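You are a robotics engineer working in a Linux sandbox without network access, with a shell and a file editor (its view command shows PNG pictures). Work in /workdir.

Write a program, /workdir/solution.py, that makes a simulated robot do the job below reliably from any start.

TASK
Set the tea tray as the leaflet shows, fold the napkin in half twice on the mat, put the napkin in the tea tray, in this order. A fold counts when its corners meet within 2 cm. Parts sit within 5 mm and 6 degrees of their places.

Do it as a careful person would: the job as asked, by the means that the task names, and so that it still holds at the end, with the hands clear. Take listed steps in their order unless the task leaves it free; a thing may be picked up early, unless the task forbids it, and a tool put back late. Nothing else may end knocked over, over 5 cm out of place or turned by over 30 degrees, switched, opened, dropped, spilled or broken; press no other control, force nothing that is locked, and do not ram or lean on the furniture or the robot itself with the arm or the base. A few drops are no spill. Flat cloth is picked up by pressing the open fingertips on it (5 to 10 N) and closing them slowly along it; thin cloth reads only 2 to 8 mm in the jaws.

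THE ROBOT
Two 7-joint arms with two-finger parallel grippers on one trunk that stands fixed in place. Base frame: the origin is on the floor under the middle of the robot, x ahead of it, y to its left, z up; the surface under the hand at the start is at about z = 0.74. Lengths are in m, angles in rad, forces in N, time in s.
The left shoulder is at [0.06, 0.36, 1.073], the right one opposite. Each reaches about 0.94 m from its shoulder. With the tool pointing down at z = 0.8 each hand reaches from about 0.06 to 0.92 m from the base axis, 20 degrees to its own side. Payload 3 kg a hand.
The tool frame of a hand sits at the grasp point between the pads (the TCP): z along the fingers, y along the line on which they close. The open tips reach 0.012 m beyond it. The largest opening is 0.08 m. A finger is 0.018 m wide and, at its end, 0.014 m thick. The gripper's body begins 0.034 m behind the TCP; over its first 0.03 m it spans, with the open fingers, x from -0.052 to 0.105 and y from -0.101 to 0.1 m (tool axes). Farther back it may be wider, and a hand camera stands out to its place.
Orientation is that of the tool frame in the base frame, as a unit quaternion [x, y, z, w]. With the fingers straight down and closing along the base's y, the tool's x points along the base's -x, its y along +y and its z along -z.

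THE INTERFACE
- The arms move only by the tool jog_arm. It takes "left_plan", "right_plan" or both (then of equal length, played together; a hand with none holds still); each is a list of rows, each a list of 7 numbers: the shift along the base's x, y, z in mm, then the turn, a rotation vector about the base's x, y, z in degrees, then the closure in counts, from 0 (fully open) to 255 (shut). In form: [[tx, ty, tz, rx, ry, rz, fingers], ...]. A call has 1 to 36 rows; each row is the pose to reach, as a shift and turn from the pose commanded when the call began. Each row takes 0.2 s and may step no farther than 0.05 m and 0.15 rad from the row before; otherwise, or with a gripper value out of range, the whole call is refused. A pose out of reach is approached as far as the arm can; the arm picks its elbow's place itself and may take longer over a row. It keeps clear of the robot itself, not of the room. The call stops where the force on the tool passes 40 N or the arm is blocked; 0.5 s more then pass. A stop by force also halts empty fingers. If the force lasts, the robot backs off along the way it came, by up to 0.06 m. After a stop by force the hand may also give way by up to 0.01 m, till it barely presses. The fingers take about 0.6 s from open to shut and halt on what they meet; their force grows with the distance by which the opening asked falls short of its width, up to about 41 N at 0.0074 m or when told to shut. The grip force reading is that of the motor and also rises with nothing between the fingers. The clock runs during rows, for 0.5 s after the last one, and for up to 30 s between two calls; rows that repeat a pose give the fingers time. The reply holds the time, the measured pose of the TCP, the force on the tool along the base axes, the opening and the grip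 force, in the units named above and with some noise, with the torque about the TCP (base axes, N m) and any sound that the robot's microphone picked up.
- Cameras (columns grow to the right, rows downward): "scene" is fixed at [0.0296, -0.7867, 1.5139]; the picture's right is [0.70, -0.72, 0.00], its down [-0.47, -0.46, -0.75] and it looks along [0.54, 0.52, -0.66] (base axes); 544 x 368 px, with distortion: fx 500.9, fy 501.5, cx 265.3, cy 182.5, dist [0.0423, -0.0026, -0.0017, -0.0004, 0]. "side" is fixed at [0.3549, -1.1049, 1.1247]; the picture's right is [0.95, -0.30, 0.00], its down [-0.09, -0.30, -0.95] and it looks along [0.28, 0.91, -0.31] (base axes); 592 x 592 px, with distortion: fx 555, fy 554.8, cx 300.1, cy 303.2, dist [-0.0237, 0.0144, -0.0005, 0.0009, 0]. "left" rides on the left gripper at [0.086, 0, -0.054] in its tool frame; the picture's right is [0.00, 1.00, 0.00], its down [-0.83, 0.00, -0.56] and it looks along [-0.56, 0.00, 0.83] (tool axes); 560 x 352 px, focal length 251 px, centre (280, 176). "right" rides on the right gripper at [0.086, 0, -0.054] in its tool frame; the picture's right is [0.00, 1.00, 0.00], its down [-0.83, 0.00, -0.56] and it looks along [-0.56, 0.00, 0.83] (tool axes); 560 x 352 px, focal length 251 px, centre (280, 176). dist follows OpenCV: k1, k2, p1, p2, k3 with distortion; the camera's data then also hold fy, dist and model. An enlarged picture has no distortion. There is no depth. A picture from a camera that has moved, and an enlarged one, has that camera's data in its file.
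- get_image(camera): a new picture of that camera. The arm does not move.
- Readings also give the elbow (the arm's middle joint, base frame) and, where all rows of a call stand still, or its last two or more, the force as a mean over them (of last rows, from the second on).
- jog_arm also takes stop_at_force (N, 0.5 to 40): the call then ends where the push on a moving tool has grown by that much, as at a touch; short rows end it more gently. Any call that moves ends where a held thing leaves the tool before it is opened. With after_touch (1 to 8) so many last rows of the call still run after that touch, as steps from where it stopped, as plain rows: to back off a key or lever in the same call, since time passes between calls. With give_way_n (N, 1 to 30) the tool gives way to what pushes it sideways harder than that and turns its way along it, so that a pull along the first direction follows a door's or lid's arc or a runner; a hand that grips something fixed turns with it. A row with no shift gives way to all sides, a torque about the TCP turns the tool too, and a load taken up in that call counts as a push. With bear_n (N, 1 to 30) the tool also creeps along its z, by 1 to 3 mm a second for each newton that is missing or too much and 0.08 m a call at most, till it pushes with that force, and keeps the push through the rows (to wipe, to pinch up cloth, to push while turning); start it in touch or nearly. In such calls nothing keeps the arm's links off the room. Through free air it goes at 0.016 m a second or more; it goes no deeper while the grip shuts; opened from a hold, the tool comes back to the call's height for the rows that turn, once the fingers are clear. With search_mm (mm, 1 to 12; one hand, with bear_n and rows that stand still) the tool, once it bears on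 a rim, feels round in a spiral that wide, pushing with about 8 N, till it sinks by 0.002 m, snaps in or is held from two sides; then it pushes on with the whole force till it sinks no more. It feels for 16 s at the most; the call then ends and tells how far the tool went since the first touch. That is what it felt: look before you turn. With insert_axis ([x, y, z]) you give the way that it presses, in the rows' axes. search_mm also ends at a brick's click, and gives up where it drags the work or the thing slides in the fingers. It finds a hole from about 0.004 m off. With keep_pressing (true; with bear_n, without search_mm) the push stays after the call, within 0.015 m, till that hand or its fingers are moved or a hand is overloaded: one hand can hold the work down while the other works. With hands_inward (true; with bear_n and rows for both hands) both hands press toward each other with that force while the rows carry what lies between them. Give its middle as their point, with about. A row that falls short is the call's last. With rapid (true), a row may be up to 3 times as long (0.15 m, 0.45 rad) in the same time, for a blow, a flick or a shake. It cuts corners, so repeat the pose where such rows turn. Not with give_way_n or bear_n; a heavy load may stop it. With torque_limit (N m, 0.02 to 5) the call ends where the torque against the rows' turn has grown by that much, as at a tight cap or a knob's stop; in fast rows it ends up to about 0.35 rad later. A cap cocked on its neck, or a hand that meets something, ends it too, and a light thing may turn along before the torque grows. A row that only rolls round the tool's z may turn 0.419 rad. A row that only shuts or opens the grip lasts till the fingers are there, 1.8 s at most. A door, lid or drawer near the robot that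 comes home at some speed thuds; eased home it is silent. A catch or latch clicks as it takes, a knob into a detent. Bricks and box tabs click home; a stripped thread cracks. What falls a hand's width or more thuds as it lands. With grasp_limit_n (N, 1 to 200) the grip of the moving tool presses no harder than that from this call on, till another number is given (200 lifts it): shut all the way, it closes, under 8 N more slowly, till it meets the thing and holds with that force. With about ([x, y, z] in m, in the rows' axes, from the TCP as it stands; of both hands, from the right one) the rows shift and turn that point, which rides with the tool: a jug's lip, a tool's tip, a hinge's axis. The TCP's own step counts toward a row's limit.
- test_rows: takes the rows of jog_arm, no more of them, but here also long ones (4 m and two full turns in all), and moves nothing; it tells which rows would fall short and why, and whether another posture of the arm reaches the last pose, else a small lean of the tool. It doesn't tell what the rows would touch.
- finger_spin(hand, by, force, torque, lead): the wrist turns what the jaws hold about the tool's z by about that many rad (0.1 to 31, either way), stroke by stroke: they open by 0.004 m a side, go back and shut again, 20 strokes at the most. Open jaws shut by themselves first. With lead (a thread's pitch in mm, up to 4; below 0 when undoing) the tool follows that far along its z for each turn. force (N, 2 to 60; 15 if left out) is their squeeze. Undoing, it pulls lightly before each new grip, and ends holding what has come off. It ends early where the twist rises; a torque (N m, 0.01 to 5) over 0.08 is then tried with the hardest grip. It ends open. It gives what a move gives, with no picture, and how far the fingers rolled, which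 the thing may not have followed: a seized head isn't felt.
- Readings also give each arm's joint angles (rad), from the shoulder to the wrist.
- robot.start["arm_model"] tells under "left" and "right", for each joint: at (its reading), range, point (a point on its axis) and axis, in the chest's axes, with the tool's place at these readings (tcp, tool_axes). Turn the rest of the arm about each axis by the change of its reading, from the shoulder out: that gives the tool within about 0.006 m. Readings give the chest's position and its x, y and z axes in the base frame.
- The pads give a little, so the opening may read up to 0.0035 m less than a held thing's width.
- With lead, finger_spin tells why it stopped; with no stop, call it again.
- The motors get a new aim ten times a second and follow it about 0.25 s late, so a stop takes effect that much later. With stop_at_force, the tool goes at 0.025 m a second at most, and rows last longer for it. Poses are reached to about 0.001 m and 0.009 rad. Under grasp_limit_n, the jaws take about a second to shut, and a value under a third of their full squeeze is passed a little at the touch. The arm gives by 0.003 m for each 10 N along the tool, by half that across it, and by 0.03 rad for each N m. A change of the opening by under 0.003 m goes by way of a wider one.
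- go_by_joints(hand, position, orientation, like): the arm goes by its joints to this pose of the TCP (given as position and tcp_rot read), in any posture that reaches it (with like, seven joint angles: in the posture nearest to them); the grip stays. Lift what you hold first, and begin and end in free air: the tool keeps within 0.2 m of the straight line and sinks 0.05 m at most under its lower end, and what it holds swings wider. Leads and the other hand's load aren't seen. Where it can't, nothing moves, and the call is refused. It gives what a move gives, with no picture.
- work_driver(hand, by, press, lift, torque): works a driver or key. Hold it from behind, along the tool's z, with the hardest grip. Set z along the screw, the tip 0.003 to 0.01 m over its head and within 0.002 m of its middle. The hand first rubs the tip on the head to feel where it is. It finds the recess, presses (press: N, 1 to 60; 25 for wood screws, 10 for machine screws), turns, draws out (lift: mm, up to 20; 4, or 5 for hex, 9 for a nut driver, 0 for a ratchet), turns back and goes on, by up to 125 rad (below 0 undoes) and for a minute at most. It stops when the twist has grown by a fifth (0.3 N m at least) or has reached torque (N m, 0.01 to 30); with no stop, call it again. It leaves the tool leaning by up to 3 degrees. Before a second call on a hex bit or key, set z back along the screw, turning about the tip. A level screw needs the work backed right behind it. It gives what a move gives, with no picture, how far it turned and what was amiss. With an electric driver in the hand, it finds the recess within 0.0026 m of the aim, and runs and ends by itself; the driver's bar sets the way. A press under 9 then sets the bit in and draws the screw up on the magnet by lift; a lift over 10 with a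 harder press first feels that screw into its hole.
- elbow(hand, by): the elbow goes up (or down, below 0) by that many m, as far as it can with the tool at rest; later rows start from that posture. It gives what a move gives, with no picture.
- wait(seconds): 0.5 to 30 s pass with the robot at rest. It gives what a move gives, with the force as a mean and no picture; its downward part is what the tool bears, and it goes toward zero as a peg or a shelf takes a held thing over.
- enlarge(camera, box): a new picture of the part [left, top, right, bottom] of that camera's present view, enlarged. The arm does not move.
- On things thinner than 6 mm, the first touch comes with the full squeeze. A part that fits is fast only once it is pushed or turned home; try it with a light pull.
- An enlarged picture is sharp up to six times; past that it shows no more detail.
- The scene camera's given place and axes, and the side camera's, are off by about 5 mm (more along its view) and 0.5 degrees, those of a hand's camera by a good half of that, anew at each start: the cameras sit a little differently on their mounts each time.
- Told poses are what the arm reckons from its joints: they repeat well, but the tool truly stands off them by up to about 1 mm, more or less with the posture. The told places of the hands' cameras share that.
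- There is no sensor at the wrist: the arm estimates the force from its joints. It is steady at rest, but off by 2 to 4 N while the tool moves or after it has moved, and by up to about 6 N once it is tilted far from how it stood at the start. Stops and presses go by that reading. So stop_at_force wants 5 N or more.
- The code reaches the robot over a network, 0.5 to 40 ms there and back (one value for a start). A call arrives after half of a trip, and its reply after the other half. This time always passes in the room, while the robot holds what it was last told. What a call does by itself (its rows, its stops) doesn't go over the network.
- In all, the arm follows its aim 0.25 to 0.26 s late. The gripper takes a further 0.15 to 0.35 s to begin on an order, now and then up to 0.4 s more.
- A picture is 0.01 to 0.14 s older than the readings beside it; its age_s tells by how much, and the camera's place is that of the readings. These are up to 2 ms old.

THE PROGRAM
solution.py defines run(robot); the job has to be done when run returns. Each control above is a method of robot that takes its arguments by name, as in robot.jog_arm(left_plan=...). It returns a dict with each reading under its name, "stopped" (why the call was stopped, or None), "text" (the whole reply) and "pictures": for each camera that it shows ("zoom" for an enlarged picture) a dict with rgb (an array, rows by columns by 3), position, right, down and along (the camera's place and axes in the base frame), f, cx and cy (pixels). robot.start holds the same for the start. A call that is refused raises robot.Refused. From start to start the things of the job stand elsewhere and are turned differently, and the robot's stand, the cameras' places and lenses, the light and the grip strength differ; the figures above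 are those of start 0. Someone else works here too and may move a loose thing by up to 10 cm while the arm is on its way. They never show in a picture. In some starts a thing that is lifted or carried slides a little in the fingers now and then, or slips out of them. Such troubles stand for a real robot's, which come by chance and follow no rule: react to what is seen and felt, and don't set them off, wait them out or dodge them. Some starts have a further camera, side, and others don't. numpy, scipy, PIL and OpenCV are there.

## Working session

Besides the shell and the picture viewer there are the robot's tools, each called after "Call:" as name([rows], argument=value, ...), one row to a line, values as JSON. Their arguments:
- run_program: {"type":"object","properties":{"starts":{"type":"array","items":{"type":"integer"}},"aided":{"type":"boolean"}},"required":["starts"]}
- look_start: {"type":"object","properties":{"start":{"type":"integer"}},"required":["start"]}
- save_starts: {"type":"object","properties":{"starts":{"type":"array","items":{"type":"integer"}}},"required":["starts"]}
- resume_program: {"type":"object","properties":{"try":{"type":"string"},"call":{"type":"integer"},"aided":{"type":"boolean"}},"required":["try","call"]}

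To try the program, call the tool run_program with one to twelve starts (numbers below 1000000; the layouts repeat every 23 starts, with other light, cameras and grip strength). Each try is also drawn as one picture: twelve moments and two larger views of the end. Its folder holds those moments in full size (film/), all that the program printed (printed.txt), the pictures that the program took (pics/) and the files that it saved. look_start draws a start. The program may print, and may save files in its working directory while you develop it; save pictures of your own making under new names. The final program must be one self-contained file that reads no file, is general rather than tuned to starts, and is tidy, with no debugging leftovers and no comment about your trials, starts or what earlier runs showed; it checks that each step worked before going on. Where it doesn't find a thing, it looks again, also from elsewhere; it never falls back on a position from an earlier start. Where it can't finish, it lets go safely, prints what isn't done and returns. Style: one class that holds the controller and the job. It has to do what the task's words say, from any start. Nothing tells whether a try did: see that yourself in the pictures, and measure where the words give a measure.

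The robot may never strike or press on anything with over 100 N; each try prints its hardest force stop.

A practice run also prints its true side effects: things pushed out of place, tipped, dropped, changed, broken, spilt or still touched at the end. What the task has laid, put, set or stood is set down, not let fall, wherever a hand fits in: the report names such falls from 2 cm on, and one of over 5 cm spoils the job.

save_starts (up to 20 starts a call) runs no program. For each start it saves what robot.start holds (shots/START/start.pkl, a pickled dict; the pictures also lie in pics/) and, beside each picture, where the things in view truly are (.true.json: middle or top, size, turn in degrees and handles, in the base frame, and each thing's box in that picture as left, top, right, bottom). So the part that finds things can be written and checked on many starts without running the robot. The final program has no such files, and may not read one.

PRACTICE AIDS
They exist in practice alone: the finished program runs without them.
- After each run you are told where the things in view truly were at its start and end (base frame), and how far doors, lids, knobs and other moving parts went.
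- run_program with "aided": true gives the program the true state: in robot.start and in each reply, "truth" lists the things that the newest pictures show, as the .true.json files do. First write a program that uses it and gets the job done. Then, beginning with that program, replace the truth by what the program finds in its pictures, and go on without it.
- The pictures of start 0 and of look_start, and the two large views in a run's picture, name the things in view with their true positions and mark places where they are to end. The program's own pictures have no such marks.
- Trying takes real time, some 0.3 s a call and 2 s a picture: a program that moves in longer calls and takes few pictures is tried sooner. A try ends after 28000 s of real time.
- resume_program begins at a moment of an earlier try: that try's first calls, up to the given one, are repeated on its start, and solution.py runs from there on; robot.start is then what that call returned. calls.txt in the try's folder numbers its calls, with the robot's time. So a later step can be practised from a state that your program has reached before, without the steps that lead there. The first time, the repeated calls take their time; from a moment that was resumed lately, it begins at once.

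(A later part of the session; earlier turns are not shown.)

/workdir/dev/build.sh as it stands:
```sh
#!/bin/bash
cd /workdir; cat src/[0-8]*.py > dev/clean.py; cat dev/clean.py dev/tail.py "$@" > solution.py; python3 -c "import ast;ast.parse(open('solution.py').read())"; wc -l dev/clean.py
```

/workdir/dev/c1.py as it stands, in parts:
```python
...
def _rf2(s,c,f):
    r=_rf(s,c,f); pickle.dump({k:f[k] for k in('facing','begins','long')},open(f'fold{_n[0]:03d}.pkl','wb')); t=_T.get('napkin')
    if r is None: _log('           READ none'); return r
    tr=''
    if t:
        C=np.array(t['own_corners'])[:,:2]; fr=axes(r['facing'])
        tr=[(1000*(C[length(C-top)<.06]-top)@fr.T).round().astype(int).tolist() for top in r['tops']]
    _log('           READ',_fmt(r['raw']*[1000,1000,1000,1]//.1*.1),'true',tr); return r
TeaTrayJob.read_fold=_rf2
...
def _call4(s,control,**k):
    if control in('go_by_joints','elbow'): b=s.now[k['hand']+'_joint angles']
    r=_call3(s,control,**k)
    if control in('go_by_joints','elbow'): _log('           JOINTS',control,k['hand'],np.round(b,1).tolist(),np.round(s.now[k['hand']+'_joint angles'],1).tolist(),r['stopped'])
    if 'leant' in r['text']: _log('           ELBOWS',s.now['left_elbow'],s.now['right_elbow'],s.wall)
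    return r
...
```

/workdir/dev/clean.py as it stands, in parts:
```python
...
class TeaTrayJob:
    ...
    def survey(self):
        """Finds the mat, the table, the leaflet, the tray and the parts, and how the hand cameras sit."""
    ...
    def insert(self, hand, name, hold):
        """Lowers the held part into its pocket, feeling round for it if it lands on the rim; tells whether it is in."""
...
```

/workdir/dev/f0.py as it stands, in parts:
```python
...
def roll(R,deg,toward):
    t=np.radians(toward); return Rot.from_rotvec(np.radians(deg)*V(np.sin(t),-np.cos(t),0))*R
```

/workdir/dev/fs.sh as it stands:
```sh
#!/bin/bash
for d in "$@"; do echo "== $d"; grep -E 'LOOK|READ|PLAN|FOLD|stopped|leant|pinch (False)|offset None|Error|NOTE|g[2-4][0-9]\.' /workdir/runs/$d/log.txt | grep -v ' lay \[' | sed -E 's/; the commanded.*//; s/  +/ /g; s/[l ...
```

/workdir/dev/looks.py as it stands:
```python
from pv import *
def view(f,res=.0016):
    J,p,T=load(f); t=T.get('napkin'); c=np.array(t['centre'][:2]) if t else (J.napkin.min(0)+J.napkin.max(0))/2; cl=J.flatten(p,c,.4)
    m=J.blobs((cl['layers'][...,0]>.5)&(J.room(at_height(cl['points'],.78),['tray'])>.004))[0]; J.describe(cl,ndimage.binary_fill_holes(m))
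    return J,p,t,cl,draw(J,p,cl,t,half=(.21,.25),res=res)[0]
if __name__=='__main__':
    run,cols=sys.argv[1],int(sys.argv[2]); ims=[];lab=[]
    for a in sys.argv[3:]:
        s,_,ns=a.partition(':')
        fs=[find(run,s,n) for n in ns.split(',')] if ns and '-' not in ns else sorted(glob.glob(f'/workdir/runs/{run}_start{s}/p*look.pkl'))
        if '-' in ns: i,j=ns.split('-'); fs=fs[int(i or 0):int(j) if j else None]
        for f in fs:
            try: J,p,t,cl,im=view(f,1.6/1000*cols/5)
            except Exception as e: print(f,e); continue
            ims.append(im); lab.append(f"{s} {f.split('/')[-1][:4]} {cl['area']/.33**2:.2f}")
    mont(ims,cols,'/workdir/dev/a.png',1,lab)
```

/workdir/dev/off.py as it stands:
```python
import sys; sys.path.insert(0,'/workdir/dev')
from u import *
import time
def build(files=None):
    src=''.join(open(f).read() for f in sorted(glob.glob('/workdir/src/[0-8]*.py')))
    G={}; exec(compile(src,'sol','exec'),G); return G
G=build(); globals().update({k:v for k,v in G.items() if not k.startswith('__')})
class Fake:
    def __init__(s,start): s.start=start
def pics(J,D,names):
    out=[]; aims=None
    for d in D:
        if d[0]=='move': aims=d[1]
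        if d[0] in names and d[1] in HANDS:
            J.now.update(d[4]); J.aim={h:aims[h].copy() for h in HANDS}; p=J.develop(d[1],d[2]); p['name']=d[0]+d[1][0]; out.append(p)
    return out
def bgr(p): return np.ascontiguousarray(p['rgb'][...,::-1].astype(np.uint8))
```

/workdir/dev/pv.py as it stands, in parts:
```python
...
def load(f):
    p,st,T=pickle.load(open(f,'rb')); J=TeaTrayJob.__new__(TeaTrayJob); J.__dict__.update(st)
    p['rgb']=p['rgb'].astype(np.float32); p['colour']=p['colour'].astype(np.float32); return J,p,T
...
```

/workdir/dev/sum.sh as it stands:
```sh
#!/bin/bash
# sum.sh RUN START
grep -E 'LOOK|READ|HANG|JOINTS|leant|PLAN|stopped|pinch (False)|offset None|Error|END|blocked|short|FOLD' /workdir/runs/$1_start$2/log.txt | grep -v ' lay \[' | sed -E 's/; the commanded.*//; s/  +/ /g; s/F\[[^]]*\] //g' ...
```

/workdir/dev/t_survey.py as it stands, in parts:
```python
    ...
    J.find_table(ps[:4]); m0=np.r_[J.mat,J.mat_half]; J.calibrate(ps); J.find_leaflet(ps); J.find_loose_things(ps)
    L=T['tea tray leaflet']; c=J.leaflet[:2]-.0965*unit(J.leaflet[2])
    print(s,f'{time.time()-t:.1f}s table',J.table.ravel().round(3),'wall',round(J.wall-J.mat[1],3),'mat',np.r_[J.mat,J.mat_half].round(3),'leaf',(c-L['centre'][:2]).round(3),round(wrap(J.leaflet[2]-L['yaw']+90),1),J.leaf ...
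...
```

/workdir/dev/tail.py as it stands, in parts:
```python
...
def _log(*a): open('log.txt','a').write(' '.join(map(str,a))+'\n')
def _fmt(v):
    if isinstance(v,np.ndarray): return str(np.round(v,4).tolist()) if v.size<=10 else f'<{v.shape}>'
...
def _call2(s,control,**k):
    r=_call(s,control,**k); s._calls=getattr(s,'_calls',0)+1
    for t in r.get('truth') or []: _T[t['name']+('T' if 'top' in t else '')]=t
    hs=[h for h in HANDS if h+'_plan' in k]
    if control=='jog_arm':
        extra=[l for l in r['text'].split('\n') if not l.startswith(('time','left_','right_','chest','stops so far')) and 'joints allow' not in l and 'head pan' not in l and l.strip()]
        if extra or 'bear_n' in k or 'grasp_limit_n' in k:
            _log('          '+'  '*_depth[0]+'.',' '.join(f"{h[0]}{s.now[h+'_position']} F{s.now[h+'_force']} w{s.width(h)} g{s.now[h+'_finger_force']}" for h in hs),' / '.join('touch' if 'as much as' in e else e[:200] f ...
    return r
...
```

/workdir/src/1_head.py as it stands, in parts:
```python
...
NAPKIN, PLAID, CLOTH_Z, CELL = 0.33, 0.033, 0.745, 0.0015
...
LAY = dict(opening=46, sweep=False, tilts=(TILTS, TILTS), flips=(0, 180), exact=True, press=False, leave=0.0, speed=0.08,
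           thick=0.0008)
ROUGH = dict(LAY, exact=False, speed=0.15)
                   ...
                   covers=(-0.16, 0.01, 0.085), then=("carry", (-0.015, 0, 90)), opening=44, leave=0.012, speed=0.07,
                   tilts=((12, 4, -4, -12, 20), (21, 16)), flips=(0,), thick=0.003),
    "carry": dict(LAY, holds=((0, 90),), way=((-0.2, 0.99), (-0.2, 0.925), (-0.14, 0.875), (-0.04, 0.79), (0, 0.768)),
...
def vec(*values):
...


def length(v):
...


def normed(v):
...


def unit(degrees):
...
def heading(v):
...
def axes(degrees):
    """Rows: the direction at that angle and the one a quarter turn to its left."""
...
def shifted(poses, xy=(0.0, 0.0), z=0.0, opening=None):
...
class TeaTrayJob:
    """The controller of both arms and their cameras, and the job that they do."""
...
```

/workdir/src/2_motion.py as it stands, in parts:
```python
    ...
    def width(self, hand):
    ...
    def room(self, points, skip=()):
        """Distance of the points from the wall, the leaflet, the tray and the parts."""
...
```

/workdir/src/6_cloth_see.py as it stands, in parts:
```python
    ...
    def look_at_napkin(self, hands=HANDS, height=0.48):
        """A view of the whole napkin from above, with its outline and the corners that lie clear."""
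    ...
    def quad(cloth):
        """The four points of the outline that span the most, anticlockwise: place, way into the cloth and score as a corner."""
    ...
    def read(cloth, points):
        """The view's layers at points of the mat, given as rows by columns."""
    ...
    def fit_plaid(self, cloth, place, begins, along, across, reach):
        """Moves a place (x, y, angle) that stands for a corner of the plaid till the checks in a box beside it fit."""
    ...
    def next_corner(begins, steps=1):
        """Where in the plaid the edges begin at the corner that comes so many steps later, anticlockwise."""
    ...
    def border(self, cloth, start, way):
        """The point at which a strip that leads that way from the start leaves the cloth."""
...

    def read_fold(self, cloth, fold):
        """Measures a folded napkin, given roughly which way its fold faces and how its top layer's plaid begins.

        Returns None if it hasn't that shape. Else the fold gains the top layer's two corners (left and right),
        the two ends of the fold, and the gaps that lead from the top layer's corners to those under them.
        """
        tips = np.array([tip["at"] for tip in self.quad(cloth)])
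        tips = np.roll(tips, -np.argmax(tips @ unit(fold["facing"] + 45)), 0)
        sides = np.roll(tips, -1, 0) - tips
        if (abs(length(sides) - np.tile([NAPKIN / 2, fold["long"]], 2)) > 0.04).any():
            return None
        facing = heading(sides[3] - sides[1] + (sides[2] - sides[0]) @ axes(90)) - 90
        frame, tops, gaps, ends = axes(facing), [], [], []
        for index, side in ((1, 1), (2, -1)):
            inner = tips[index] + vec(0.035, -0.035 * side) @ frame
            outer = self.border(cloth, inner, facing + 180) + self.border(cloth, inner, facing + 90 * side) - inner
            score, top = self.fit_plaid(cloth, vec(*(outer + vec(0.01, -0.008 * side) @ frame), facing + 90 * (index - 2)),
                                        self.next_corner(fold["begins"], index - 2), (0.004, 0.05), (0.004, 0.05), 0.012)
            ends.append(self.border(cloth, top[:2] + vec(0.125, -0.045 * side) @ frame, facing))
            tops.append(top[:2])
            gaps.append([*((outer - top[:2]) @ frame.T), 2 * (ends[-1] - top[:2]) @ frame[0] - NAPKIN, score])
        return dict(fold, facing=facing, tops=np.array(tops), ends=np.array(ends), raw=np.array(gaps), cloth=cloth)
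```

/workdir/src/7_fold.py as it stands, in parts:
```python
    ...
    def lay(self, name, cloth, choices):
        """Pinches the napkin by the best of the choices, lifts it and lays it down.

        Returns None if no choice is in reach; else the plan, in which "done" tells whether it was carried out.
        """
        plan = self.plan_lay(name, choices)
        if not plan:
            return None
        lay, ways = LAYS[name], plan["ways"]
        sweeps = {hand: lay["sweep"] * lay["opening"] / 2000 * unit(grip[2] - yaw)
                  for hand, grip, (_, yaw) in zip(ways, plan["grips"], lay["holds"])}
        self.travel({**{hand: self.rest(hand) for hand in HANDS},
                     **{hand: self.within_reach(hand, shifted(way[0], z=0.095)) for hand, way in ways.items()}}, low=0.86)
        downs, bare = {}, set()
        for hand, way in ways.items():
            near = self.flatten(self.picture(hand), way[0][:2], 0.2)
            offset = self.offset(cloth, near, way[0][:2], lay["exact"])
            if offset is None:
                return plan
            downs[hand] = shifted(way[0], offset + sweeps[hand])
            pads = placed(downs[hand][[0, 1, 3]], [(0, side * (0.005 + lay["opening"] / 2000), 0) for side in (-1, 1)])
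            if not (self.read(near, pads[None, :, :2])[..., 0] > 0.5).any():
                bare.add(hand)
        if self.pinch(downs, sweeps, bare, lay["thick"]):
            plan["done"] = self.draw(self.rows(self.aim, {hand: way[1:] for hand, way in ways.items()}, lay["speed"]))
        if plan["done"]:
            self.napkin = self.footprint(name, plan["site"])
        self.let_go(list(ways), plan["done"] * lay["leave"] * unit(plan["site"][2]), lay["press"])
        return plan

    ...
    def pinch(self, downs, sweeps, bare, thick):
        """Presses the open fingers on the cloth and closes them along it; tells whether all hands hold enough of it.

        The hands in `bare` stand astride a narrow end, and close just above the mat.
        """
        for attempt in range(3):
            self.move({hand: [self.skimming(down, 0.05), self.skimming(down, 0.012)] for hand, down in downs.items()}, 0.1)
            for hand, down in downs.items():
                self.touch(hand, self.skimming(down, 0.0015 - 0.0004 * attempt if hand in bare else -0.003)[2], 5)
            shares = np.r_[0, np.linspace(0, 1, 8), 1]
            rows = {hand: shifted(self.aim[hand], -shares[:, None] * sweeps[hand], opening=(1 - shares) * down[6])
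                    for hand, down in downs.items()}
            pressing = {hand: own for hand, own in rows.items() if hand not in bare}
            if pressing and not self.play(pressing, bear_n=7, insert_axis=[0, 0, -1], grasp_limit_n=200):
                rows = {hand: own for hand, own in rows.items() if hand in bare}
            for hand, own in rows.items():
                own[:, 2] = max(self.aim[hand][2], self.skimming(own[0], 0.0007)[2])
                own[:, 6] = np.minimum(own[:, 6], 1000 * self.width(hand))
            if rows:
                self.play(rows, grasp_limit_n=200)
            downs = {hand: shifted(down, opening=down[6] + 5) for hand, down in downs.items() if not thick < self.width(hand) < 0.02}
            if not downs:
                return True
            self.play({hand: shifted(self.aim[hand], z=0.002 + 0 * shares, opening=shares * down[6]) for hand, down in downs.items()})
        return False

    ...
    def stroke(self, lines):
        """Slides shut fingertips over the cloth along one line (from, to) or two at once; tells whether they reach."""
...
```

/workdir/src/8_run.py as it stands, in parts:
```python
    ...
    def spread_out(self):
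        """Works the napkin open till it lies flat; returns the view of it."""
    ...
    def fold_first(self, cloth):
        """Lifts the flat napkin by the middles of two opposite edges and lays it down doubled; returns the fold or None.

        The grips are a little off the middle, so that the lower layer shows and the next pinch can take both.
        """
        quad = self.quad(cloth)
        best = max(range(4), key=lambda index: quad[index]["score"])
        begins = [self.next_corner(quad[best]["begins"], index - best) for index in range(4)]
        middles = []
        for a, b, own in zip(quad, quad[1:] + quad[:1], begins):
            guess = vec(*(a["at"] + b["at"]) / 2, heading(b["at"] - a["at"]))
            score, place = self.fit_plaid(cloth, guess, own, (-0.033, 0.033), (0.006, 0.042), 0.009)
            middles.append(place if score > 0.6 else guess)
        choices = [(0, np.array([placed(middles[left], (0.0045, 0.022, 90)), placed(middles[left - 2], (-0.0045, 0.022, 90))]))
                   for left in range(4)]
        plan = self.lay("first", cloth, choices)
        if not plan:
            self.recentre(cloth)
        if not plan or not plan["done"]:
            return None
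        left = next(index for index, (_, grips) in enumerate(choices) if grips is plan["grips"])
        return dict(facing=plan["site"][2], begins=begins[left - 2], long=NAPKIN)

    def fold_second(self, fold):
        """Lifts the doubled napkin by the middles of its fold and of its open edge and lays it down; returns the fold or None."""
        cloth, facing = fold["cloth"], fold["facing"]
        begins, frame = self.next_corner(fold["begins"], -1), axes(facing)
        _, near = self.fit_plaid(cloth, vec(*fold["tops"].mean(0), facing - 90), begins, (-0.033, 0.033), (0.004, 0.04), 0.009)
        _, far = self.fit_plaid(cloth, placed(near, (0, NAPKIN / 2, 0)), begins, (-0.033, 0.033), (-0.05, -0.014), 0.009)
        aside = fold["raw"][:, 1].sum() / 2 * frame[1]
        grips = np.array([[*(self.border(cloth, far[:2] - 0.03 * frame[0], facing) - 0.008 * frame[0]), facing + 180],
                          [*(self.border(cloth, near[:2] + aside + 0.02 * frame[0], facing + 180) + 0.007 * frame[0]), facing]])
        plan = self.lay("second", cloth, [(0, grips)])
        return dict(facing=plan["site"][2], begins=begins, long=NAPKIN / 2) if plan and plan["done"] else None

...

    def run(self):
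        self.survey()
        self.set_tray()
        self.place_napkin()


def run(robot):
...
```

```bash
cd /workdir; python3 - <<'E'
p='src/6_cloth_see.py'; s=open(p).read()
i=s.index('    def read_fold(self')
s=s[:i]+'''    def read_fold(self, cloth, fold):
        """Measures a folded napkin, given roughly which way its fold faces and how its top layer's plaid begins.

        Returns None if it hasn't that shape. Else the fold gains, for the left end, the middle and the right end
        of the open edge: the top layer's places there, and the gaps (along, aside) to the layer under it.
        """
        tips = np.array([tip["at"] for tip in self.quad(cloth)])
        tips = np.roll(tips, -np.argmax(tips @ unit(fold["facing"] + 45)), 0)
        sides = np.roll(tips, -1, 0) - tips
        if (abs(length(sides) - np.tile([NAPKIN / 2, fold["long"]], 2)) > 0.045).any():
            return None
        facing = heading(sides[3] - sides[1] + (sides[2] - sides[0]) @ axes(90)) - 90
        frame, tops, gaps, scores, widths = axes(facing), [], [], [], []
        for index, side in ((1, 1), (2, -1)):
            inner = tips[index] + vec(0.03, -0.03 * side) @ frame
            outer = self.border(cloth, inner, facing + 180) + self.border(cloth, inner, facing + 90 * side) - inner
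            score, top = self.fit_plaid(cloth, vec(*(outer + vec(0.01, -0.008 * side) @ frame), facing + 90 * (index - 2)),
                                        self.next_corner(fold["begins"], index - 2), (0.004, 0.046), (0.004, 0.046), 0.012)
            own = top[2] - 90 * (index - 2)
            inner = top[:2] + vec(0.022, -0.022 * side) @ axes(own)
            gaps.append([(length(self.border(cloth, inner, own + turn) - inner) - 0.023) * sign for turn, sign in ((180, -1), (90 * side, side))])
            widths.append(2 * (self.border(cloth, top[:2] + vec(0.125, -0.045 * side) @ frame, facing) - top[:2]) @ frame[0] - NAPKIN)
            tops.append(top[:2])
            scores.append(score)
        _, middle = self.fit_plaid(cloth, vec(*np.mean(tops, 0), facing - 90), self.next_corner(fold["begins"], -1),
                                   (-0.033, 0.033), (0.004, 0.04), 0.011)
        inner = middle[:2] + 0.022 * frame[0]
        aside = gaps[0][1] + gaps[1][1]
        gaps.insert(1, [0.023 - length(self.border(cloth, inner, facing + 180) - inner), aside])
        tops.insert(1, middle[:2])
        return dict(fold, facing=facing, tops=np.array(tops), gaps=np.array(gaps), widths=vec(*widths), scores=vec(*scores), cloth=cloth)

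'''
open(p,'w').write(s)

p='src/8_run.py'; s=open(p).read()
s=s.replace("(0.0045, 0.022, 90)","(0.009, 0.022, 90)").replace("(-0.0045, 0.022, 90)","(-0.009, 0.022, 90)")
i=s.index('    def fold_second(self'); j=s.index('    def run(self)')
s=s[:i]+'''    def trim(self, fold):
        """Slides the top layer of the doubled napkin till its corners fit and the lower edge shows; returns the fold or None."""
        for _ in range(5):
            fold = self.read_fold(self.look_at_napkin(), fold)
            if not fold:
                return None
            gaps, frame = fold["gaps"], axes(fold["facing"])
            misses = np.c_[gaps[:, 0] + vec(0.004, 0.008, 0.004), np.full(3, gaps[1, 1]) * vec(1, 0, 1)]
            excess = length(misses) - vec(0.009, 0.004, 0.009)
            if excess.max() < 0:
                break
            index = np.argmax(excess)
            start = fold["tops"][index] + vec(0.024, 0.024 * (index - 1)) @ frame
            if not self.stroke([(start, start + (misses[index] + 0.001 * normed(misses[index])) @ frame)]):
                break
        return fold

    def fold_second(self, fold):
        """Lifts the doubled napkin by the middles of its fold and of its open edge and lays it down; returns the fold or None."""
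        cloth, facing = fold["cloth"], fold["facing"]
        begins, frame = self.next_corner(fold["begins"], -1), axes(facing)
        _, far = self.fit_plaid(cloth, vec(*(fold["tops"][1] + NAPKIN / 2 * frame[0]), facing - 90), begins,
                                (-0.033, 0.033), (-0.06, -0.024), 0.009)
        near = fold["tops"][1] + vec(0.02, fold["gaps"][1, 1] / 2) @ frame
        grips = np.array([[*(self.border(cloth, far[:2] - 0.04 * frame[0], facing) - INSET * frame[0]), facing + 180],
                          [*(self.border(cloth, near, facing + 180) + 0.007 * frame[0]), facing]])
        plan = self.lay("second", cloth, [(0, shifted_grips(grips, 0.004 * frame[1]))])
        return dict(facing=plan["site"][2], begins=begins, long=NAPKIN / 2) if plan and plan["done"] else None

    def stow(self, fold):
        """Takes the folded napkin by the middle of its last fold and lays it in the tray; returns the fold or None."""
        cloth, facing = fold["cloth"], fold["facing"]
        nose = self.border(cloth, fold["tops"][::2].mean(0) + 0.125 * unit(facing), facing)
        plan = self.lay("carry", cloth, [(0, vec(*(nose - 0.022 * unit(facing)), facing + 90)[None])])
        return dict(fold, facing=plan["site"][2]) if plan and plan["done"] else None

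    def place_napkin(self):
        fold = self.fold_first(self.spread_out())
        fold = fold and self.trim(fold)
        fold = fold and self.fold_second(fold)
        fold = fold and self.read_fold(self.look_at_napkin(), fold)
        fold = fold and self.stow(fold)
        fold = fold and self.read_fold(self.look_at_napkin(), fold)

'''.replace("shifted_grips(grips, 0.004 * frame[1])","grips + vec(*(0.004 * frame[1]), 0)")+s[j:]
open(p,'w').write(s)

p='src/7_fold.py'; s=open(p).read()
s=s.replace('bare, lay["thick"]):','bare, dict(zip(ways, lay["thick"]))):').replace("if not thick < self.width(hand)","if not thick[hand] < self.width(hand)")
s=s.replace("shares = np.r_[0, np.linspace(0, 1, 8), 1]\n            rows = {hand: shifted(self.aim[hand], -shares","shares = np.r_[0, np.linspace(0, 1, 8), 1, 1, 1]\n            rows = {hand: shifted(self.aim[hand], -shares")
open(p,'w').write(s)
p='src/1_head.py'; s=open(p).read()
s=s.replace("thick=0.0008)","thick=(0.0008, 0.0008))").replace("thick=0.003)","thick=(0.0008, 0.003))")
open(p,'w').write(s)
p='dev/c1.py'; s=open(p).read()
s=s.replace("for top in r['tops']]","for top in r['tops'][::2]]").replace("_fmt(r['raw']*[1000,1000,1000,1]//.1*.1)","(1000*r['gaps']).round().astype(int).tolist(),'w',(1000*r['widths']).round().astype(int).tolist(),r['scores'].round(2)")
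s=s.replace("if 'leant' in r['text']: _log","if 'leant' in r['text'] and r['stopped']: _log")
open(p,'w').write(s)
p='dev/tail.py'; s=open(p).read()
s=s.replace("and 'joints allow' not in l","and 'joints allow' not in l and 'hardest press' not in l")
open(p,'w').write(s)
E
cat > dev/x7.py <<'E'
def _run(s):
    global INSET
    INSET=[.002,.005,.008][int(abs(s.now['left_position'][0])*1e4)%3]; _log('NOTE inset',INSET)
    s.survey(); s.place_napkin()
TeaTrayJob.run=_run
E
dev/build.sh dev/c1.py dev/x7.py; for s in 19 20; do echo == $s; dev/sum.sh 054 $s 190 | sed -E 's/ mid.*//; s/site \[[^]]*\] //; s/FOLD.*open/open/' | grep -vE 'END|JOINTS' | awk '/^ open/{printf " %s\n",$0;next} /LOOK/{printf "%s",$0;next} {print}' | cut -c1-130; done | head -90
```

```text
1612 dev/clean.py
== 19
 . l[0.8299, 0.2297, 0.8024] w0.0527 g21.3 the left tool went since the first touch: [-0.002, 0.0042, -0.0103] / stopped in row 4 
 . l[0.7159, 0.1647, 0.7841] w0.0462 g20.6 the left tool went since the first touch: [-0.0006, 0.0003, -0.0115] / stopped in row 4
 . r[0.5863, 0.0045, 0.785] w0.0571 g21.1 the right forearm leant on something, up to 9 N / touch
 215.8 #128 LOOK p31 area 0.29 0.96 0.40 0.40 0.40 [236 107 148 199] [220 256]  open 0.3
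 PLAN sheet cost 1.21 r [ 0.666 -0.256] 124>60 t0 L44 l [ 0.67 -0.105] -107>-30 t11 L44
 . l[0.6698, -0.1063, 0.7588] w0.0063 g0.1 r[0.6677, -0.2566, 0.7575] w0.0067 g0.1 stopped in row 8 (right hand): the held thing l
 254.9 #143 LOOK p34 area 0.78 0.92 0.87 0.40 0.68 [280 316 291 253] [362 438]  open 0.76
 270.8 #150 LOOK p35 area 0.86 0.92 0.97 0.91 0.40 [287 288 336 289] [444 403]  open 0.84
 286.1 #157 LOOK p36 area 0.85 0.97 0.86 0.70 0.88 [270 334 303 286] [415 428]  open 0.84
 PLAN sheet cost 1.35 r [ 0.565 -0.357] 49>60 t0 L44 l [ 0.511 -0.11 ] -220>-210 t11 L44
 . l[0.5522, -0.0775, 0.7573] w0.005 g0.6 r[0.6175, -0.3185, 0.7604] w0.0092 g0.1 stopped in row 2 (left hand): the force on the t
 322.1 #171 LOOK p39 area 0.70 0.40 0.40 0.40 0.68 [279 302 293 227] [353 421]  open 0.67
 339.3 #178 LOOK p40 area 0.74 0.73 0.77 0.40 0.88 [288 322 302 246] [385 430]  open 0.71
 353.4 #185 LOOK p41 area 0.73 0.86 0.40 0.59 0.69 [271 309 299 247] [378 415]  open 0.71
 PLAN sheet cost 2.80 r [ 0.643 -0.305] 51>60 t0 L44 l [ 0.577 -0.064] -37>-30 t0 L44
 394.6 #199 LOOK p44 area 0.68 0.96 0.40 0.58 0.91 [255 323 282 240] [378 396]  open 0.66
 PLAN sheet cost 3.06 r [ 0.611 -0.319] 46>60 t0 L44 l [ 0.556 -0.082] -21>-30 t0 L44
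 . l[0.5552, -0.0856, 0.7574] w0.0204 g0.0 r[0.6118, -0.3181, 0.7576] w0.0193 g3.8 stopped in row 6 (right hand): the held thing l
 433.8 #214 LOOK p47 area 0.62 0.94 0.40 0.40 0.40 [216 324 288 223] [366 367]  open 0.61
 PLAN sheet cost 3.72 r [ 0.612 -0.317] 66>60 t0 L44 l [ 0.552 -0.084] -19>-30 t-12 L44
 . l[0.5525, -0.0752, 0.7574] w0.0086 g0.1 r[0.6176, -0.3195, 0.7576] w0.0092 g1.1 stopped in row 2 (left hand): the force on the 
 478.9 #229 LOOK p50 area 0.59 0.96 0.40 0.40 0.40 [209 321 288 221] [361 363]  open 0.58
 PLAN sheet cost 3.69 r [ 0.612 -0.318] 68>60 t0 L44 l [ 0.558 -0.088] -26>-30 t0 L44
 526.2 #244 LOOK p53 area 0.61 0.96 0.40 0.40 0.40 [214 320 287 225] [359 372]  open 0.59
 PLAN sheet cost 3.73 r [ 0.603 -0.305] 61>60 t0 L44 l [ 0.548 -0.072] -24>-30 t-12 L44
 564.3 #258 LOOK p56 area 0.62 0.96 0.40 0.40 0.40 [206 313 287 231] [368 356]  open 0.59
 PLAN sheet cost 3.71 r [ 0.61 -0.312] 62>60 t0 L44 l [ 0.559 -0.078] -22>-30 t0 L44
 612.6 #273 LOOK p59 area 0.64 0.94 0.40 0.40 0.74 [234 312 291 221] [367 375]  open 0.62
 PLAN sheet cost 3.65 r [ 0.615 -0.313] 53>60 t0 L44 l [ 0.554 -0.078] -33>-30 t0 L44
 660.9 #287 LOOK p62 area 0.66 0.97 0.40 0.40 0.90 [233 311 291 240] [371 385]  open 0.64
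 PLAN sheet cost 3.66 r [ 0.607 -0.319] 49>60 t0 L44 l [ 0.553 -0.081] -32>-30 t0 L44
 695.0 #301 LOOK p65 area 0.67 0.95 0.40 0.40 0.88 [231 315 294 247] [378 387]  open 0.65
 PLAN sheet cost 3.65 r [ 0.603 -0.319] 58>60 t0 L44 l [ 0.549 -0.078] -24>-30 t-12 L44
 729.4 #315 LOOK p68 area 0.71 0.97 0.64 0.56 0.63 [257 325 300 246] [389 404]  open 0.69
 PLAN sheet cost 2.34 r [ 0.613 -0.324] 48>60 t0 L44 l [ 0.551 -0.077] -32>-30 t0 L44
 768.9 #330 LOOK p71 area 0.71 0.78 0.66 0.40 0.40 [250 311 296 244] [378 397]  open 0.68
 PLAN sheet cost 2.56 r [ 0.623 -0.318] 42>60 t0 L44 l [ 0.548 -0.076] -32>-30 t0 L44
 808.7 #344 LOOK p74 area 0.69 0.97 0.65 0.56 0.40 [243 326 301 222] [377 386]  open 0.68
 PLAN sheet cost 2.32 r [ 0.621 -0.318] 59>60 t0 L44 l [ 0.548 -0.076] -25>-30 t-12 L44
 . l[0.5522, -0.0775, 0.7571] w0.0086 g0.0 r[0.6156, -0.318, 0.757] w0.0086 g0.1 stopped in row 2 (left hand): the force on the to
 843.0 #358 LOOK p77 area 0.64 0.96 0.40 0.71 0.40 [220 317 296 231] [377 366]  open 0.63
 PLAN sheet cost 2.35 r [ 0.615 -0.323] 53>60 t0 L44 l [ 0.56 -0.081] -29>-30 t0 L44
 887.1 #372 LOOK p80 area 0.63 0.73 0.40 0.40 0.40 [214 302 301 213] [351 367]  open 0.62
 PLAN sheet cost 3.54 r [ 0.604 -0.312] 85>60 t0 L44 l [ 0.553 -0.074] -27>-30 t0 L44
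 921.9 #387 LOOK p83 area 0.64 0.97 0.40 0.40 0.40 [222 311 297 220] [364 370]  open 0.62
 PLAN sheet cost 3.61 r [ 0.618 -0.321] 66>60 t0 L44 l [ 0.551 -0.083] -23>-30 t-12 L44
 959.3 #402 LOOK p86 area 0.62 0.97 0.69 0.40 0.40 [205 324 277 209] [333 373]  open 0.61
 PLAN sheet cost 2.67 r [ 0.619 -0.286] 62>60 t0 L44 l [ 0.549 -0.073] -32>-30 t0 L44
1002.1 #416 LOOK p89 area 0.64 0.69 0.40 0.40 0.40 [212 307 290 234] [356 375]  open 0.62
 PLAN sheet cost 3.67 r [ 0.587 -0.327] 24>60 t0 L44 l [ 0.556 -0.075] -39>-30 t0 L44
1038.2 #430 LOOK p92 area 0.68 0.97 0.40 0.74 0.73 [235 317 271 266] [375 394]  open 0.66
 PLAN sheet cost 2.57 r [ 0.602 -0.293] 61>60 t0 L44 l [ 0.552 -0.074] -19>-30 t-12 L44
1075.8 #444 LOOK p95 area 0.77 0.88 0.40 0.40 0.40 [275 287 310 242] [403 383]  open 0.74
1093.0 #452 LOOK p96 area 0.78 0.87 0.58 0.69 0.40 [272 320 322 266] [396 434]  open 0.76
 . l[0.8165, -0.0486, 0.76] w0.0 g27.7 the left upper arm leant on something, up to 39 N / hardest press of base, trunk or arm so 
 . r[0.6157, -0.3347, 0.757] w0.0 g27.0 the left upper arm leant on something, up to 38 N / hardest press of base, trunk or arm so
 . l[0.8182, -0.0509, 0.7642] w0.0 g28.2 r[0.5966, -0.3612, 0.7568] w0.0 g27.5 the left upper arm leant on something, up to 45 N /
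 . l[0.8172, -0.0488, 0.8193] w0.0 g28.0 r[0.5971, -0.361, 0.816] w0.0 g27.3 the left upper arm leant on something, up to 33 N / h
 raise RuntimeError("the napkin could not be spread out")
 RuntimeError('the napkin could not be spread out')
== 20
 216.1 #133 LOOK p32 area 0.30 0.40 0.97 0.40 0.63 [ 99 204 210 182] [226 256]  open 0.3
 PLAN rope cost -0.24 r [0.698 0.006] 67>90 t0 L0
 250.4 #144 LOOK p34 area 0.45 0.40 0.40 0.74 0.84 [235 252 365 203] [201 481]  open 0.45
 PLAN triangle cost 0.12 l [0.728 0.011] -94>-75 t0 L0 r [ 0.803 -0.39 ] 102>105 t0 L12
 281.2 #157 LOOK p37 area 0.44 0.71 0.40 0.88 0.71 [ 0 414 318 302] [302 414]  open 0.44
 PLAN sheet cost 1.02 r [ 0.61 -0.192] 16>45 t0 L22 l [0.745 0.028] -100>-45 t0 L44
 -> pinch False
 348.8 #179 LOOK p40 area 0.42 0.40 0.59 0.92 0.62 [ 26 375 281 317] [312 397]  open 0.43
 360.9 #186 LOOK p41 area 0.56 0.58 0.40 0.95 0.58 [ 60 363 328 334] [343 406]  open 0.55
 PLAN sheet cost 1.24 r [ 0.533 -0.208] 9>45 t-12 L22 l [ 0.7 -0.001] -122>-45 t0 L44
 . l[0.7319, 0.0066, 0.9671] w0.0022 g40.1 r[0.5885, -0.2155, 0.9649] w0.0 g30.5 stopped in row 10 (right hand): the held thing le
 424.2 #206 LOOK p44 area 0.34 0.40 0.40 0.40 0.40 [102 315 208 196] [207 363]  open 0.35
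 PLAN rope cost 1.53 r [0.552 0.025] -25>105 t0 L0
 456.8 #217 LOOK p46 area 0.37 0.40 0.81 0.40 0.62 [287 201 80 330] [213 386]  open 0.38
 PLAN rope cost 0.37 r [ 0.593 -0.071] -63>105 t0 L0
 496.6 #230 LOOK p48 area 0.48 0.40 0.40 0.40 0.40 [406 226 147 176] [332 299]  open 0.48
 PLAN triangle cost 0.13 l [0.736 0.002] -87>-75 t0 L0 r [ 0.73 -0.356] 117>105 t0 L12
 529.9 #242 LOOK p51 area 0.47 0.40 0.40 0.40 0.66 [180 301 314 282] [204 479]  open 0.45
 PLAN sheet cost 1.51 r [ 0.672 -0.206] 20>45 t0 L22 l [0.742 0.045] -80>-45 t0 L44
 . l[0.5407, 0.0222, 0.7554] w0.0241 g0.0 r[0.538, -0.233, 0.7566] w0.0279 g0.1 stopped in row 4 (left hand): the force on the too
 574.4 #260 LOOK p54 area 0.61 0.40 0.40 0.72 0.66 [179 267 299 315] [362 379]  open 0.59
 PLAN sheet cost 2.24 r [ 0.533 -0.246] 51>45 t-12 L22 l [ 0.553 -0.005] -56>-45 t0 L44
 . l[0.5413, 0.0204, 0.757] w0.0092 g0.0 r[0.54, -0.2306, 0.7554] w0.0083 g0.2 stopped in row 2 (right hand): the force on the too
 622.2 #278 LOOK p57 area 0.54 0.40 0.40 0.69 0.40 [197 272 277 281] [331 390]  open 0.53
 635.2 #285 LOOK p58 area 0.73 0.68 0.40 0.86 0.80 [270 260 319 276] [401 395]  open 0.7
 653.9 #293 LOOK p59 area 0.71 0.40 0.79 0.40 0.66 [268 260 312 274] [363 422]  open 0.69
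 669.6 #303 LOOK p61 area 0.81 0.73 0.95 0.64 0.92 [295 267 320 296] [442 390]  open 0.78
 684.4 #312 LOOK p63 area 0.81 0.40 0.77 0.64 0.89 [276 286 333 289] [408 429]  open 0.79
```

```bash
cd /workdir; grep -A1 'leant' runs/054_start{19,20,21}/log.txt | sed -E 's/ +/ /g; s/F\[[^]]*\] //g; s/w0[^ ]* g[^ ]* //g; s/hardest press of base, trunk or arm so far//; s/the commanded.*//; s/runs.054_//; s/.log.txt//' | grep -E 'leant|ELBOWS' | cut -c1-130 | awk '/leant/{printf "%s",$0;next}{print}' | cut -c1-230| head -14; cd dev; python3 - <<'E'
from pv import *
for s,els in ((19,None),(20,None),(21,None)):
    f=sorted(glob.glob(f'/workdir/runs/054_start{s}/p*.pkl'))[-1]; J,p,T=load(f); print(s,J.leaflet,T['tea tray leaflet'],J.table.ravel(),J.wall)
    import re
    L=open(f'/workdir/runs/054_start{s}/log.txt').read().split('\n')
    seen=set()
    for a,b in zip(L,L[1:]):
        if 'leant' in a and 'ELBOWS' in b:
            e=np.array(eval('['+re.sub(r'\] \[','],[',b.split('ELBOWS')[1].rsplit(']',1)[0])+']]'))[0 if 'the left' in a.split('leant')[0][-25:] else 1]
            if tuple(e.round(2)) not in seen: seen.add(tuple(e.round(2))); print('   ',e,'room',J.room(e[None]),a.split('leant')[0][-16:])
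E
```

```text
start19: . r[0.5863, 0.0045, 0.785] the right forearm leant on something, up to 9 N / touchstart19- ELBOWS [-0.005, 0.3351, 1.392] [0.199, -0.1207, 1.2469] -0.7009999999999998
start19: . l[0.8165, -0.0486, 0.76] the left upper arm leant on something, up to 39 N / : 39 Nstart19- ELBOWS [0.3371, 0.1871, 1.065] [0.3009, -0.3431, 1.2931] -0.7009999999999998
start19: . r[0.6157, -0.3347, 0.757] the left upper arm leant on something, up to 38 N / : 39 N / touchstart19- ELBOWS [0.3369, 0.1872, 1.067] [0.3057, -0.343, 1.288] -0.7009999999999998
start19: . l[0.8182, -0.0509, 0.7642] r[0.5966, -0.3612, 0.7568] the left upper arm leant on something, up to 45 N / : 44 N / stopstart19- ELBOWS [0.337, 0.1868, 1.066] [0.299, -0.3551, 1.2959] -0.7009999999999998
start19: . l[0.8172, -0.0488, 0.8193] r[0.5971, -0.361, 0.816] the left upper arm leant on something, up to 33 N / : 44 Nstart19- ELBOWS [0.3331, 0.1861, 1.118] [0.2631, -0.3561, 1.329] -0.7009999999999998
start21: . l[0.6457, 0.0653, 0.7643] r[0.84, -0.1273, 0.7638] the right upper arm leant on something, up to 15 Nstart21- ELBOWS [0.3271, 0.2681, 1.237] [0.3528, -0.2151, 1.078] -0.6529999999999998
start21: . l[0.6459, 0.0652, 0.7658] r[0.8407, -0.1291, 0.7654] the right upper arm leant on something, up to 13 Nstart21- ELBOWS [0.3271, 0.2681, 1.237] [0.3529, -0.2159, 1.0801] -0.6529999999999998
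19 [ 0.4696 -0.0617 -1.      0.21  ] {'name': 'tea tray leaflet', 'centre': [0.363, -0.059, 0.873], 'size': [0.42, 0.193, 0.265], 'yaw': 91.0, 'tilt': 0, 'foot_top_z': [0.74, 1.005]} [ 0.266 -0.676  0.954  0.52 ] -0.7009999999999998
    [ 0.199  -0.1207  1.2469] room [0.2379] e right forearm 
    [0.3371 0.1871 1.065 ] room [0.0662]  left upper arm 
    [0.3369 0.1872 1.067 ] room [0.0679]  left upper arm 
    [0.3331 0.1861 1.118 ] room [0.1144]  left upper arm 
20 [ 0.4627 -0.1172 -1.      0.21  ] {'name': 'tea tray leaflet', 'centre': [0.366, -0.138, 0.873], 'size': [0.42, 0.193, 0.265], 'yaw': 89.0, 'tilt': 0, 'foot_top_z': [0.74, 1.005]} [ 0.266 -0.676  0.962  0.516] -0.7009999999999998
21 [ 0.5176 -0.0693 -1.5     0.2102] {'name': 'tea tray leaflet', 'centre': [0.423, -0.066, 0.873], 'size': [0.42, 0.193, 0.265], 'yaw': 89.0, 'tilt': 0, 'foot_top_z': [0.74, 1.005]} [ 0.27  -0.628  0.954  0.576] -0.6529999999999998
    [ 0.3528 -0.2151  1.078 ] room [0.069] right upper arm 
```

```bash
cd /workdir; python3 - <<'E'
import json,glob
for s in range(23):
    T={}
    for f in glob.glob(f'shots/{s}/**/*.true.json',recursive=True):
        d=json.load(open(f)); d=d if isinstance(d,list) else d.get('things',d)
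        for t in d: T[t['name']+('T' if 'top' in t else '')]=t
    g=lambda n,k: T[n][k][:2] if n in T else None
    print(s,'mat',g('matT','top'),'leaf',g('tea tray leaflet','centre'),'tray',g('tea tray','centre'),T['tea tray']['yaw'] if 'tea tray' in T else '')
E
```

```text
0 mat [0.57, 0.045] leaf [0.925, -0.056] tray [0.597, -0.429] 28.0
1 mat [0.73, -0.045] leaf [0.378, 0.017] tray [0.684, 0.454] -78.0
2 mat [0.73, -0.095] leaf [0.416, -0.03] tray [0.731, 0.409] -26.0
3 mat None leaf [0.74, 0.064] tray [0.44, -0.398] 165.0
4 mat [0.73, -0.095] leaf [0.385, 0.062] tray [0.698, 0.378] 105.0
5 mat None leaf [0.393, -0.007] tray [0.637, 0.391] 179.0
6 mat [0.52, 0.095] leaf [0.858, -0.032] tray [0.548, -0.343] 167.0
7 mat [0.73, -0.045] leaf [0.388, -0.016] tray [0.689, 0.429] 73.0
8 mat [0.73, -0.095] leaf [0.388, 0.068] tray [0.728, 0.393] -45.0
9 mat [0.52, 0.095] leaf [0.849, -0.033] tray [0.512, -0.371] -162.0
10 mat [0.67, 0.045] leaf [0.998, -0.202] tray [0.68, -0.398] -83.0
11 mat [0.52, 0.095] leaf [0.874, 0.035] tray [0.548, -0.404] 172.0
12 mat [0.47, 0.045] leaf [0.805, -0.039] tray [0.538, -0.429] 173.0
13 mat [0.78, -0.145] leaf [0.439, 0.02] tray [0.761, 0.34] -158.0
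14 mat [0.67, 0.045] leaf [0.998, -0.149] tray [0.665, -0.426] -84.0
15 mat [0.57, 0.045] leaf [0.912, -0.065] tray [0.613, -0.407] 161.0
16 mat [0.73, -0.045] leaf [0.384, 0.138] tray [0.69, 0.423] -111.0
17 mat [0.73, -0.145] leaf [0.395, -0.072] tray [0.704, 0.314] -9.0
18 mat [0.73, -0.045] leaf [0.371, 0.095] tray [0.704, 0.414] -68.0
19 mat [0.73, -0.195] leaf [0.373, -0.061] tray [0.695, 0.275] -62.0
20 mat [0.73, -0.195] leaf [0.366, -0.138] tray [0.715, 0.281] 28.0
21 mat [0.73, -0.145] leaf [0.421, -0.066] tray [0.687, 0.353] 158.0
22 mat [0.73, -0.095] leaf [0.39, -0.076] tray [0.756, 0.369] -82.0
```

```bash
cd /workdir/dev; python3 looks.py 054 6 19:34,35,36,39,41,47 20:58,59,61,63 20:-2-; ./sum.sh 054 20 190 | sed -E 's/ mid.*//; s/site \[[^]]*\] //; s/FOLD.*open/open/' | grep -vE 'END|JOINTS' | awk '/^ open/{printf " %s\n",$0;next} /LOOK/{printf "%s",$0;next} {print}' | cut -c1-130 | tail -22
```

```text
 . l[0.5413, 0.0204, 0.757] w0.0092 g0.0 r[0.54, -0.2306, 0.7554] w0.0083 g0.2 stopped in row 2 (right hand): the force on the too
 622.2 #278 LOOK p57 area 0.54 0.40 0.40 0.69 0.40 [197 272 277 281] [331 390]  open 0.53
 635.2 #285 LOOK p58 area 0.73 0.68 0.40 0.86 0.80 [270 260 319 276] [401 395]  open 0.7
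 653.9 #293 LOOK p59 area 0.71 0.40 0.79 0.40 0.66 [268 260 312 274] [363 422]  open 0.69
 669.6 #303 LOOK p61 area 0.81 0.73 0.95 0.64 0.92 [295 267 320 296] [442 390]  open 0.78
 684.4 #312 LOOK p63 area 0.81 0.40 0.77 0.64 0.89 [276 286 333 289] [408 429]  open 0.79
 700.5 #320 LOOK p64 area 0.78 0.78 0.94 0.40 0.93 [271 303 306 288] [436 387]  open 0.76
 . l[0.5004, 0.0271, 0.7557] w0.0 g31.3 r[0.8276, -0.2583, 0.7569] w0.0 g31.2 stopped in row 12 (right hand): the force on the too
 718.7 #330 LOOK p66 area 0.81 0.67 0.90 0.59 0.80 [291 266 319 305] [400 433]  open 0.79
 PLAN sheet cost 1.12 r [ 0.533 -0.251] 48>60 t-12 L44 l [0.511 0.018] -219>-210 t11 L44
 788.6 #352 LOOK p69 area 0.71 0.77 0.40 0.40 0.63 [262 293 248 309] [398 392]  open 0.7
 805.6 #360 LOOK p70 area 0.80 0.61 0.79 0.40 0.79 [335 280 311 250] [444 389]  open 0.77
 823.3 #368 LOOK p71 area 0.86 0.40 0.94 0.68 0.92 [332 270 327 293] [415 451]  open 0.83
 839.0 #375 LOOK p72 area 0.89 0.68 0.59 0.79 0.91 [335 268 336 300] [444 434]  open 0.86
 854.0 #383 LOOK p73 area 0.84 0.62 0.80 0.87 0.86 [329 284 330 294] [418 458]  open 0.82
 868.3 #391 LOOK p74 area 0.86 0.64 0.92 0.81 0.98 [334 283 327 291] [449 427]  open 0.84
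 PLAN sheet cost 0.69 r [ 0.602 -0.401] 66>45 t0 L22 l [ 0.54 -0.132] -25>-45 t-12 L44
 906.1 #405 LOOK p77 area 0.76 0.40 0.80 0.40 0.98 [327 267 299 271] [396 429]  open 0.74
 920.1 #413 LOOK p78 area 0.85 0.57 0.92 0.73 0.98 [333 267 311 300] [427 431]  open 0.83
 931.4 #420 LOOK p79 area 0.85 0.56 0.91 0.77 0.98 [329 263 316 302] [427 431]  open 0.84
 raise RuntimeError("the napkin could not be spread out")
 RuntimeError('the napkin could not be spread out')Traceback (most recent call last):
  File "/workdir/dev/looks.py", line 11, in <module>
    if '-' in ns: i,j=ns.split('-'); fs=fs[int(i or 0):int(j) if j else None]
                  ^^^
ValueError: too many values to unpack (expected 2)
```

View /workdir/dev/a.png

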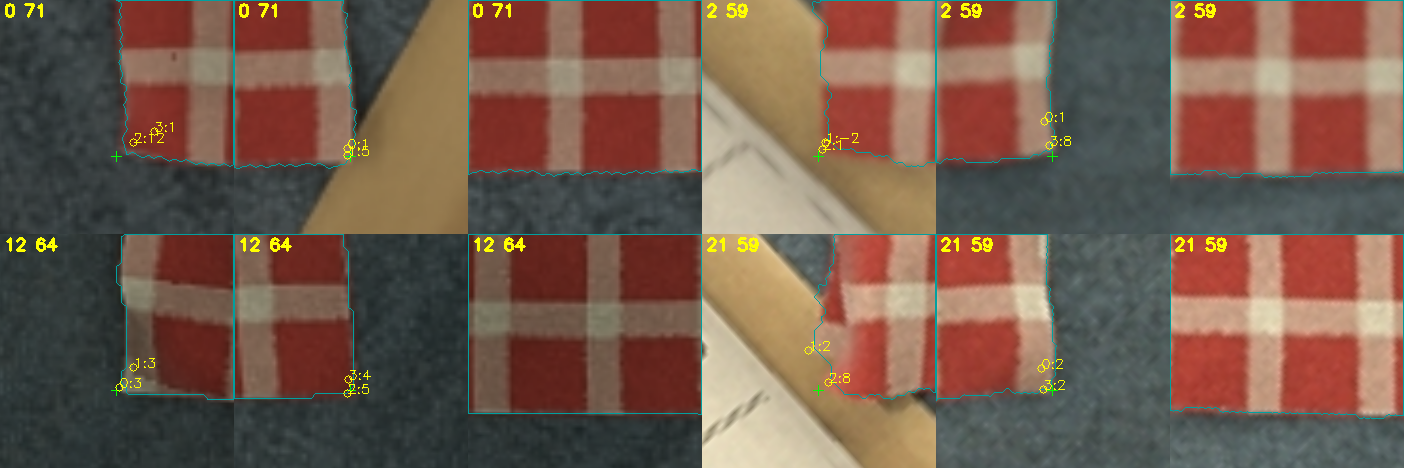

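```bash
cd /workdir/dev; python3 looks.py 054 6 19:34,35,36,39,41,47 20:58,61,63,66,69,70 20:71,72,73,74,77,79
```

```text
(no output)
```

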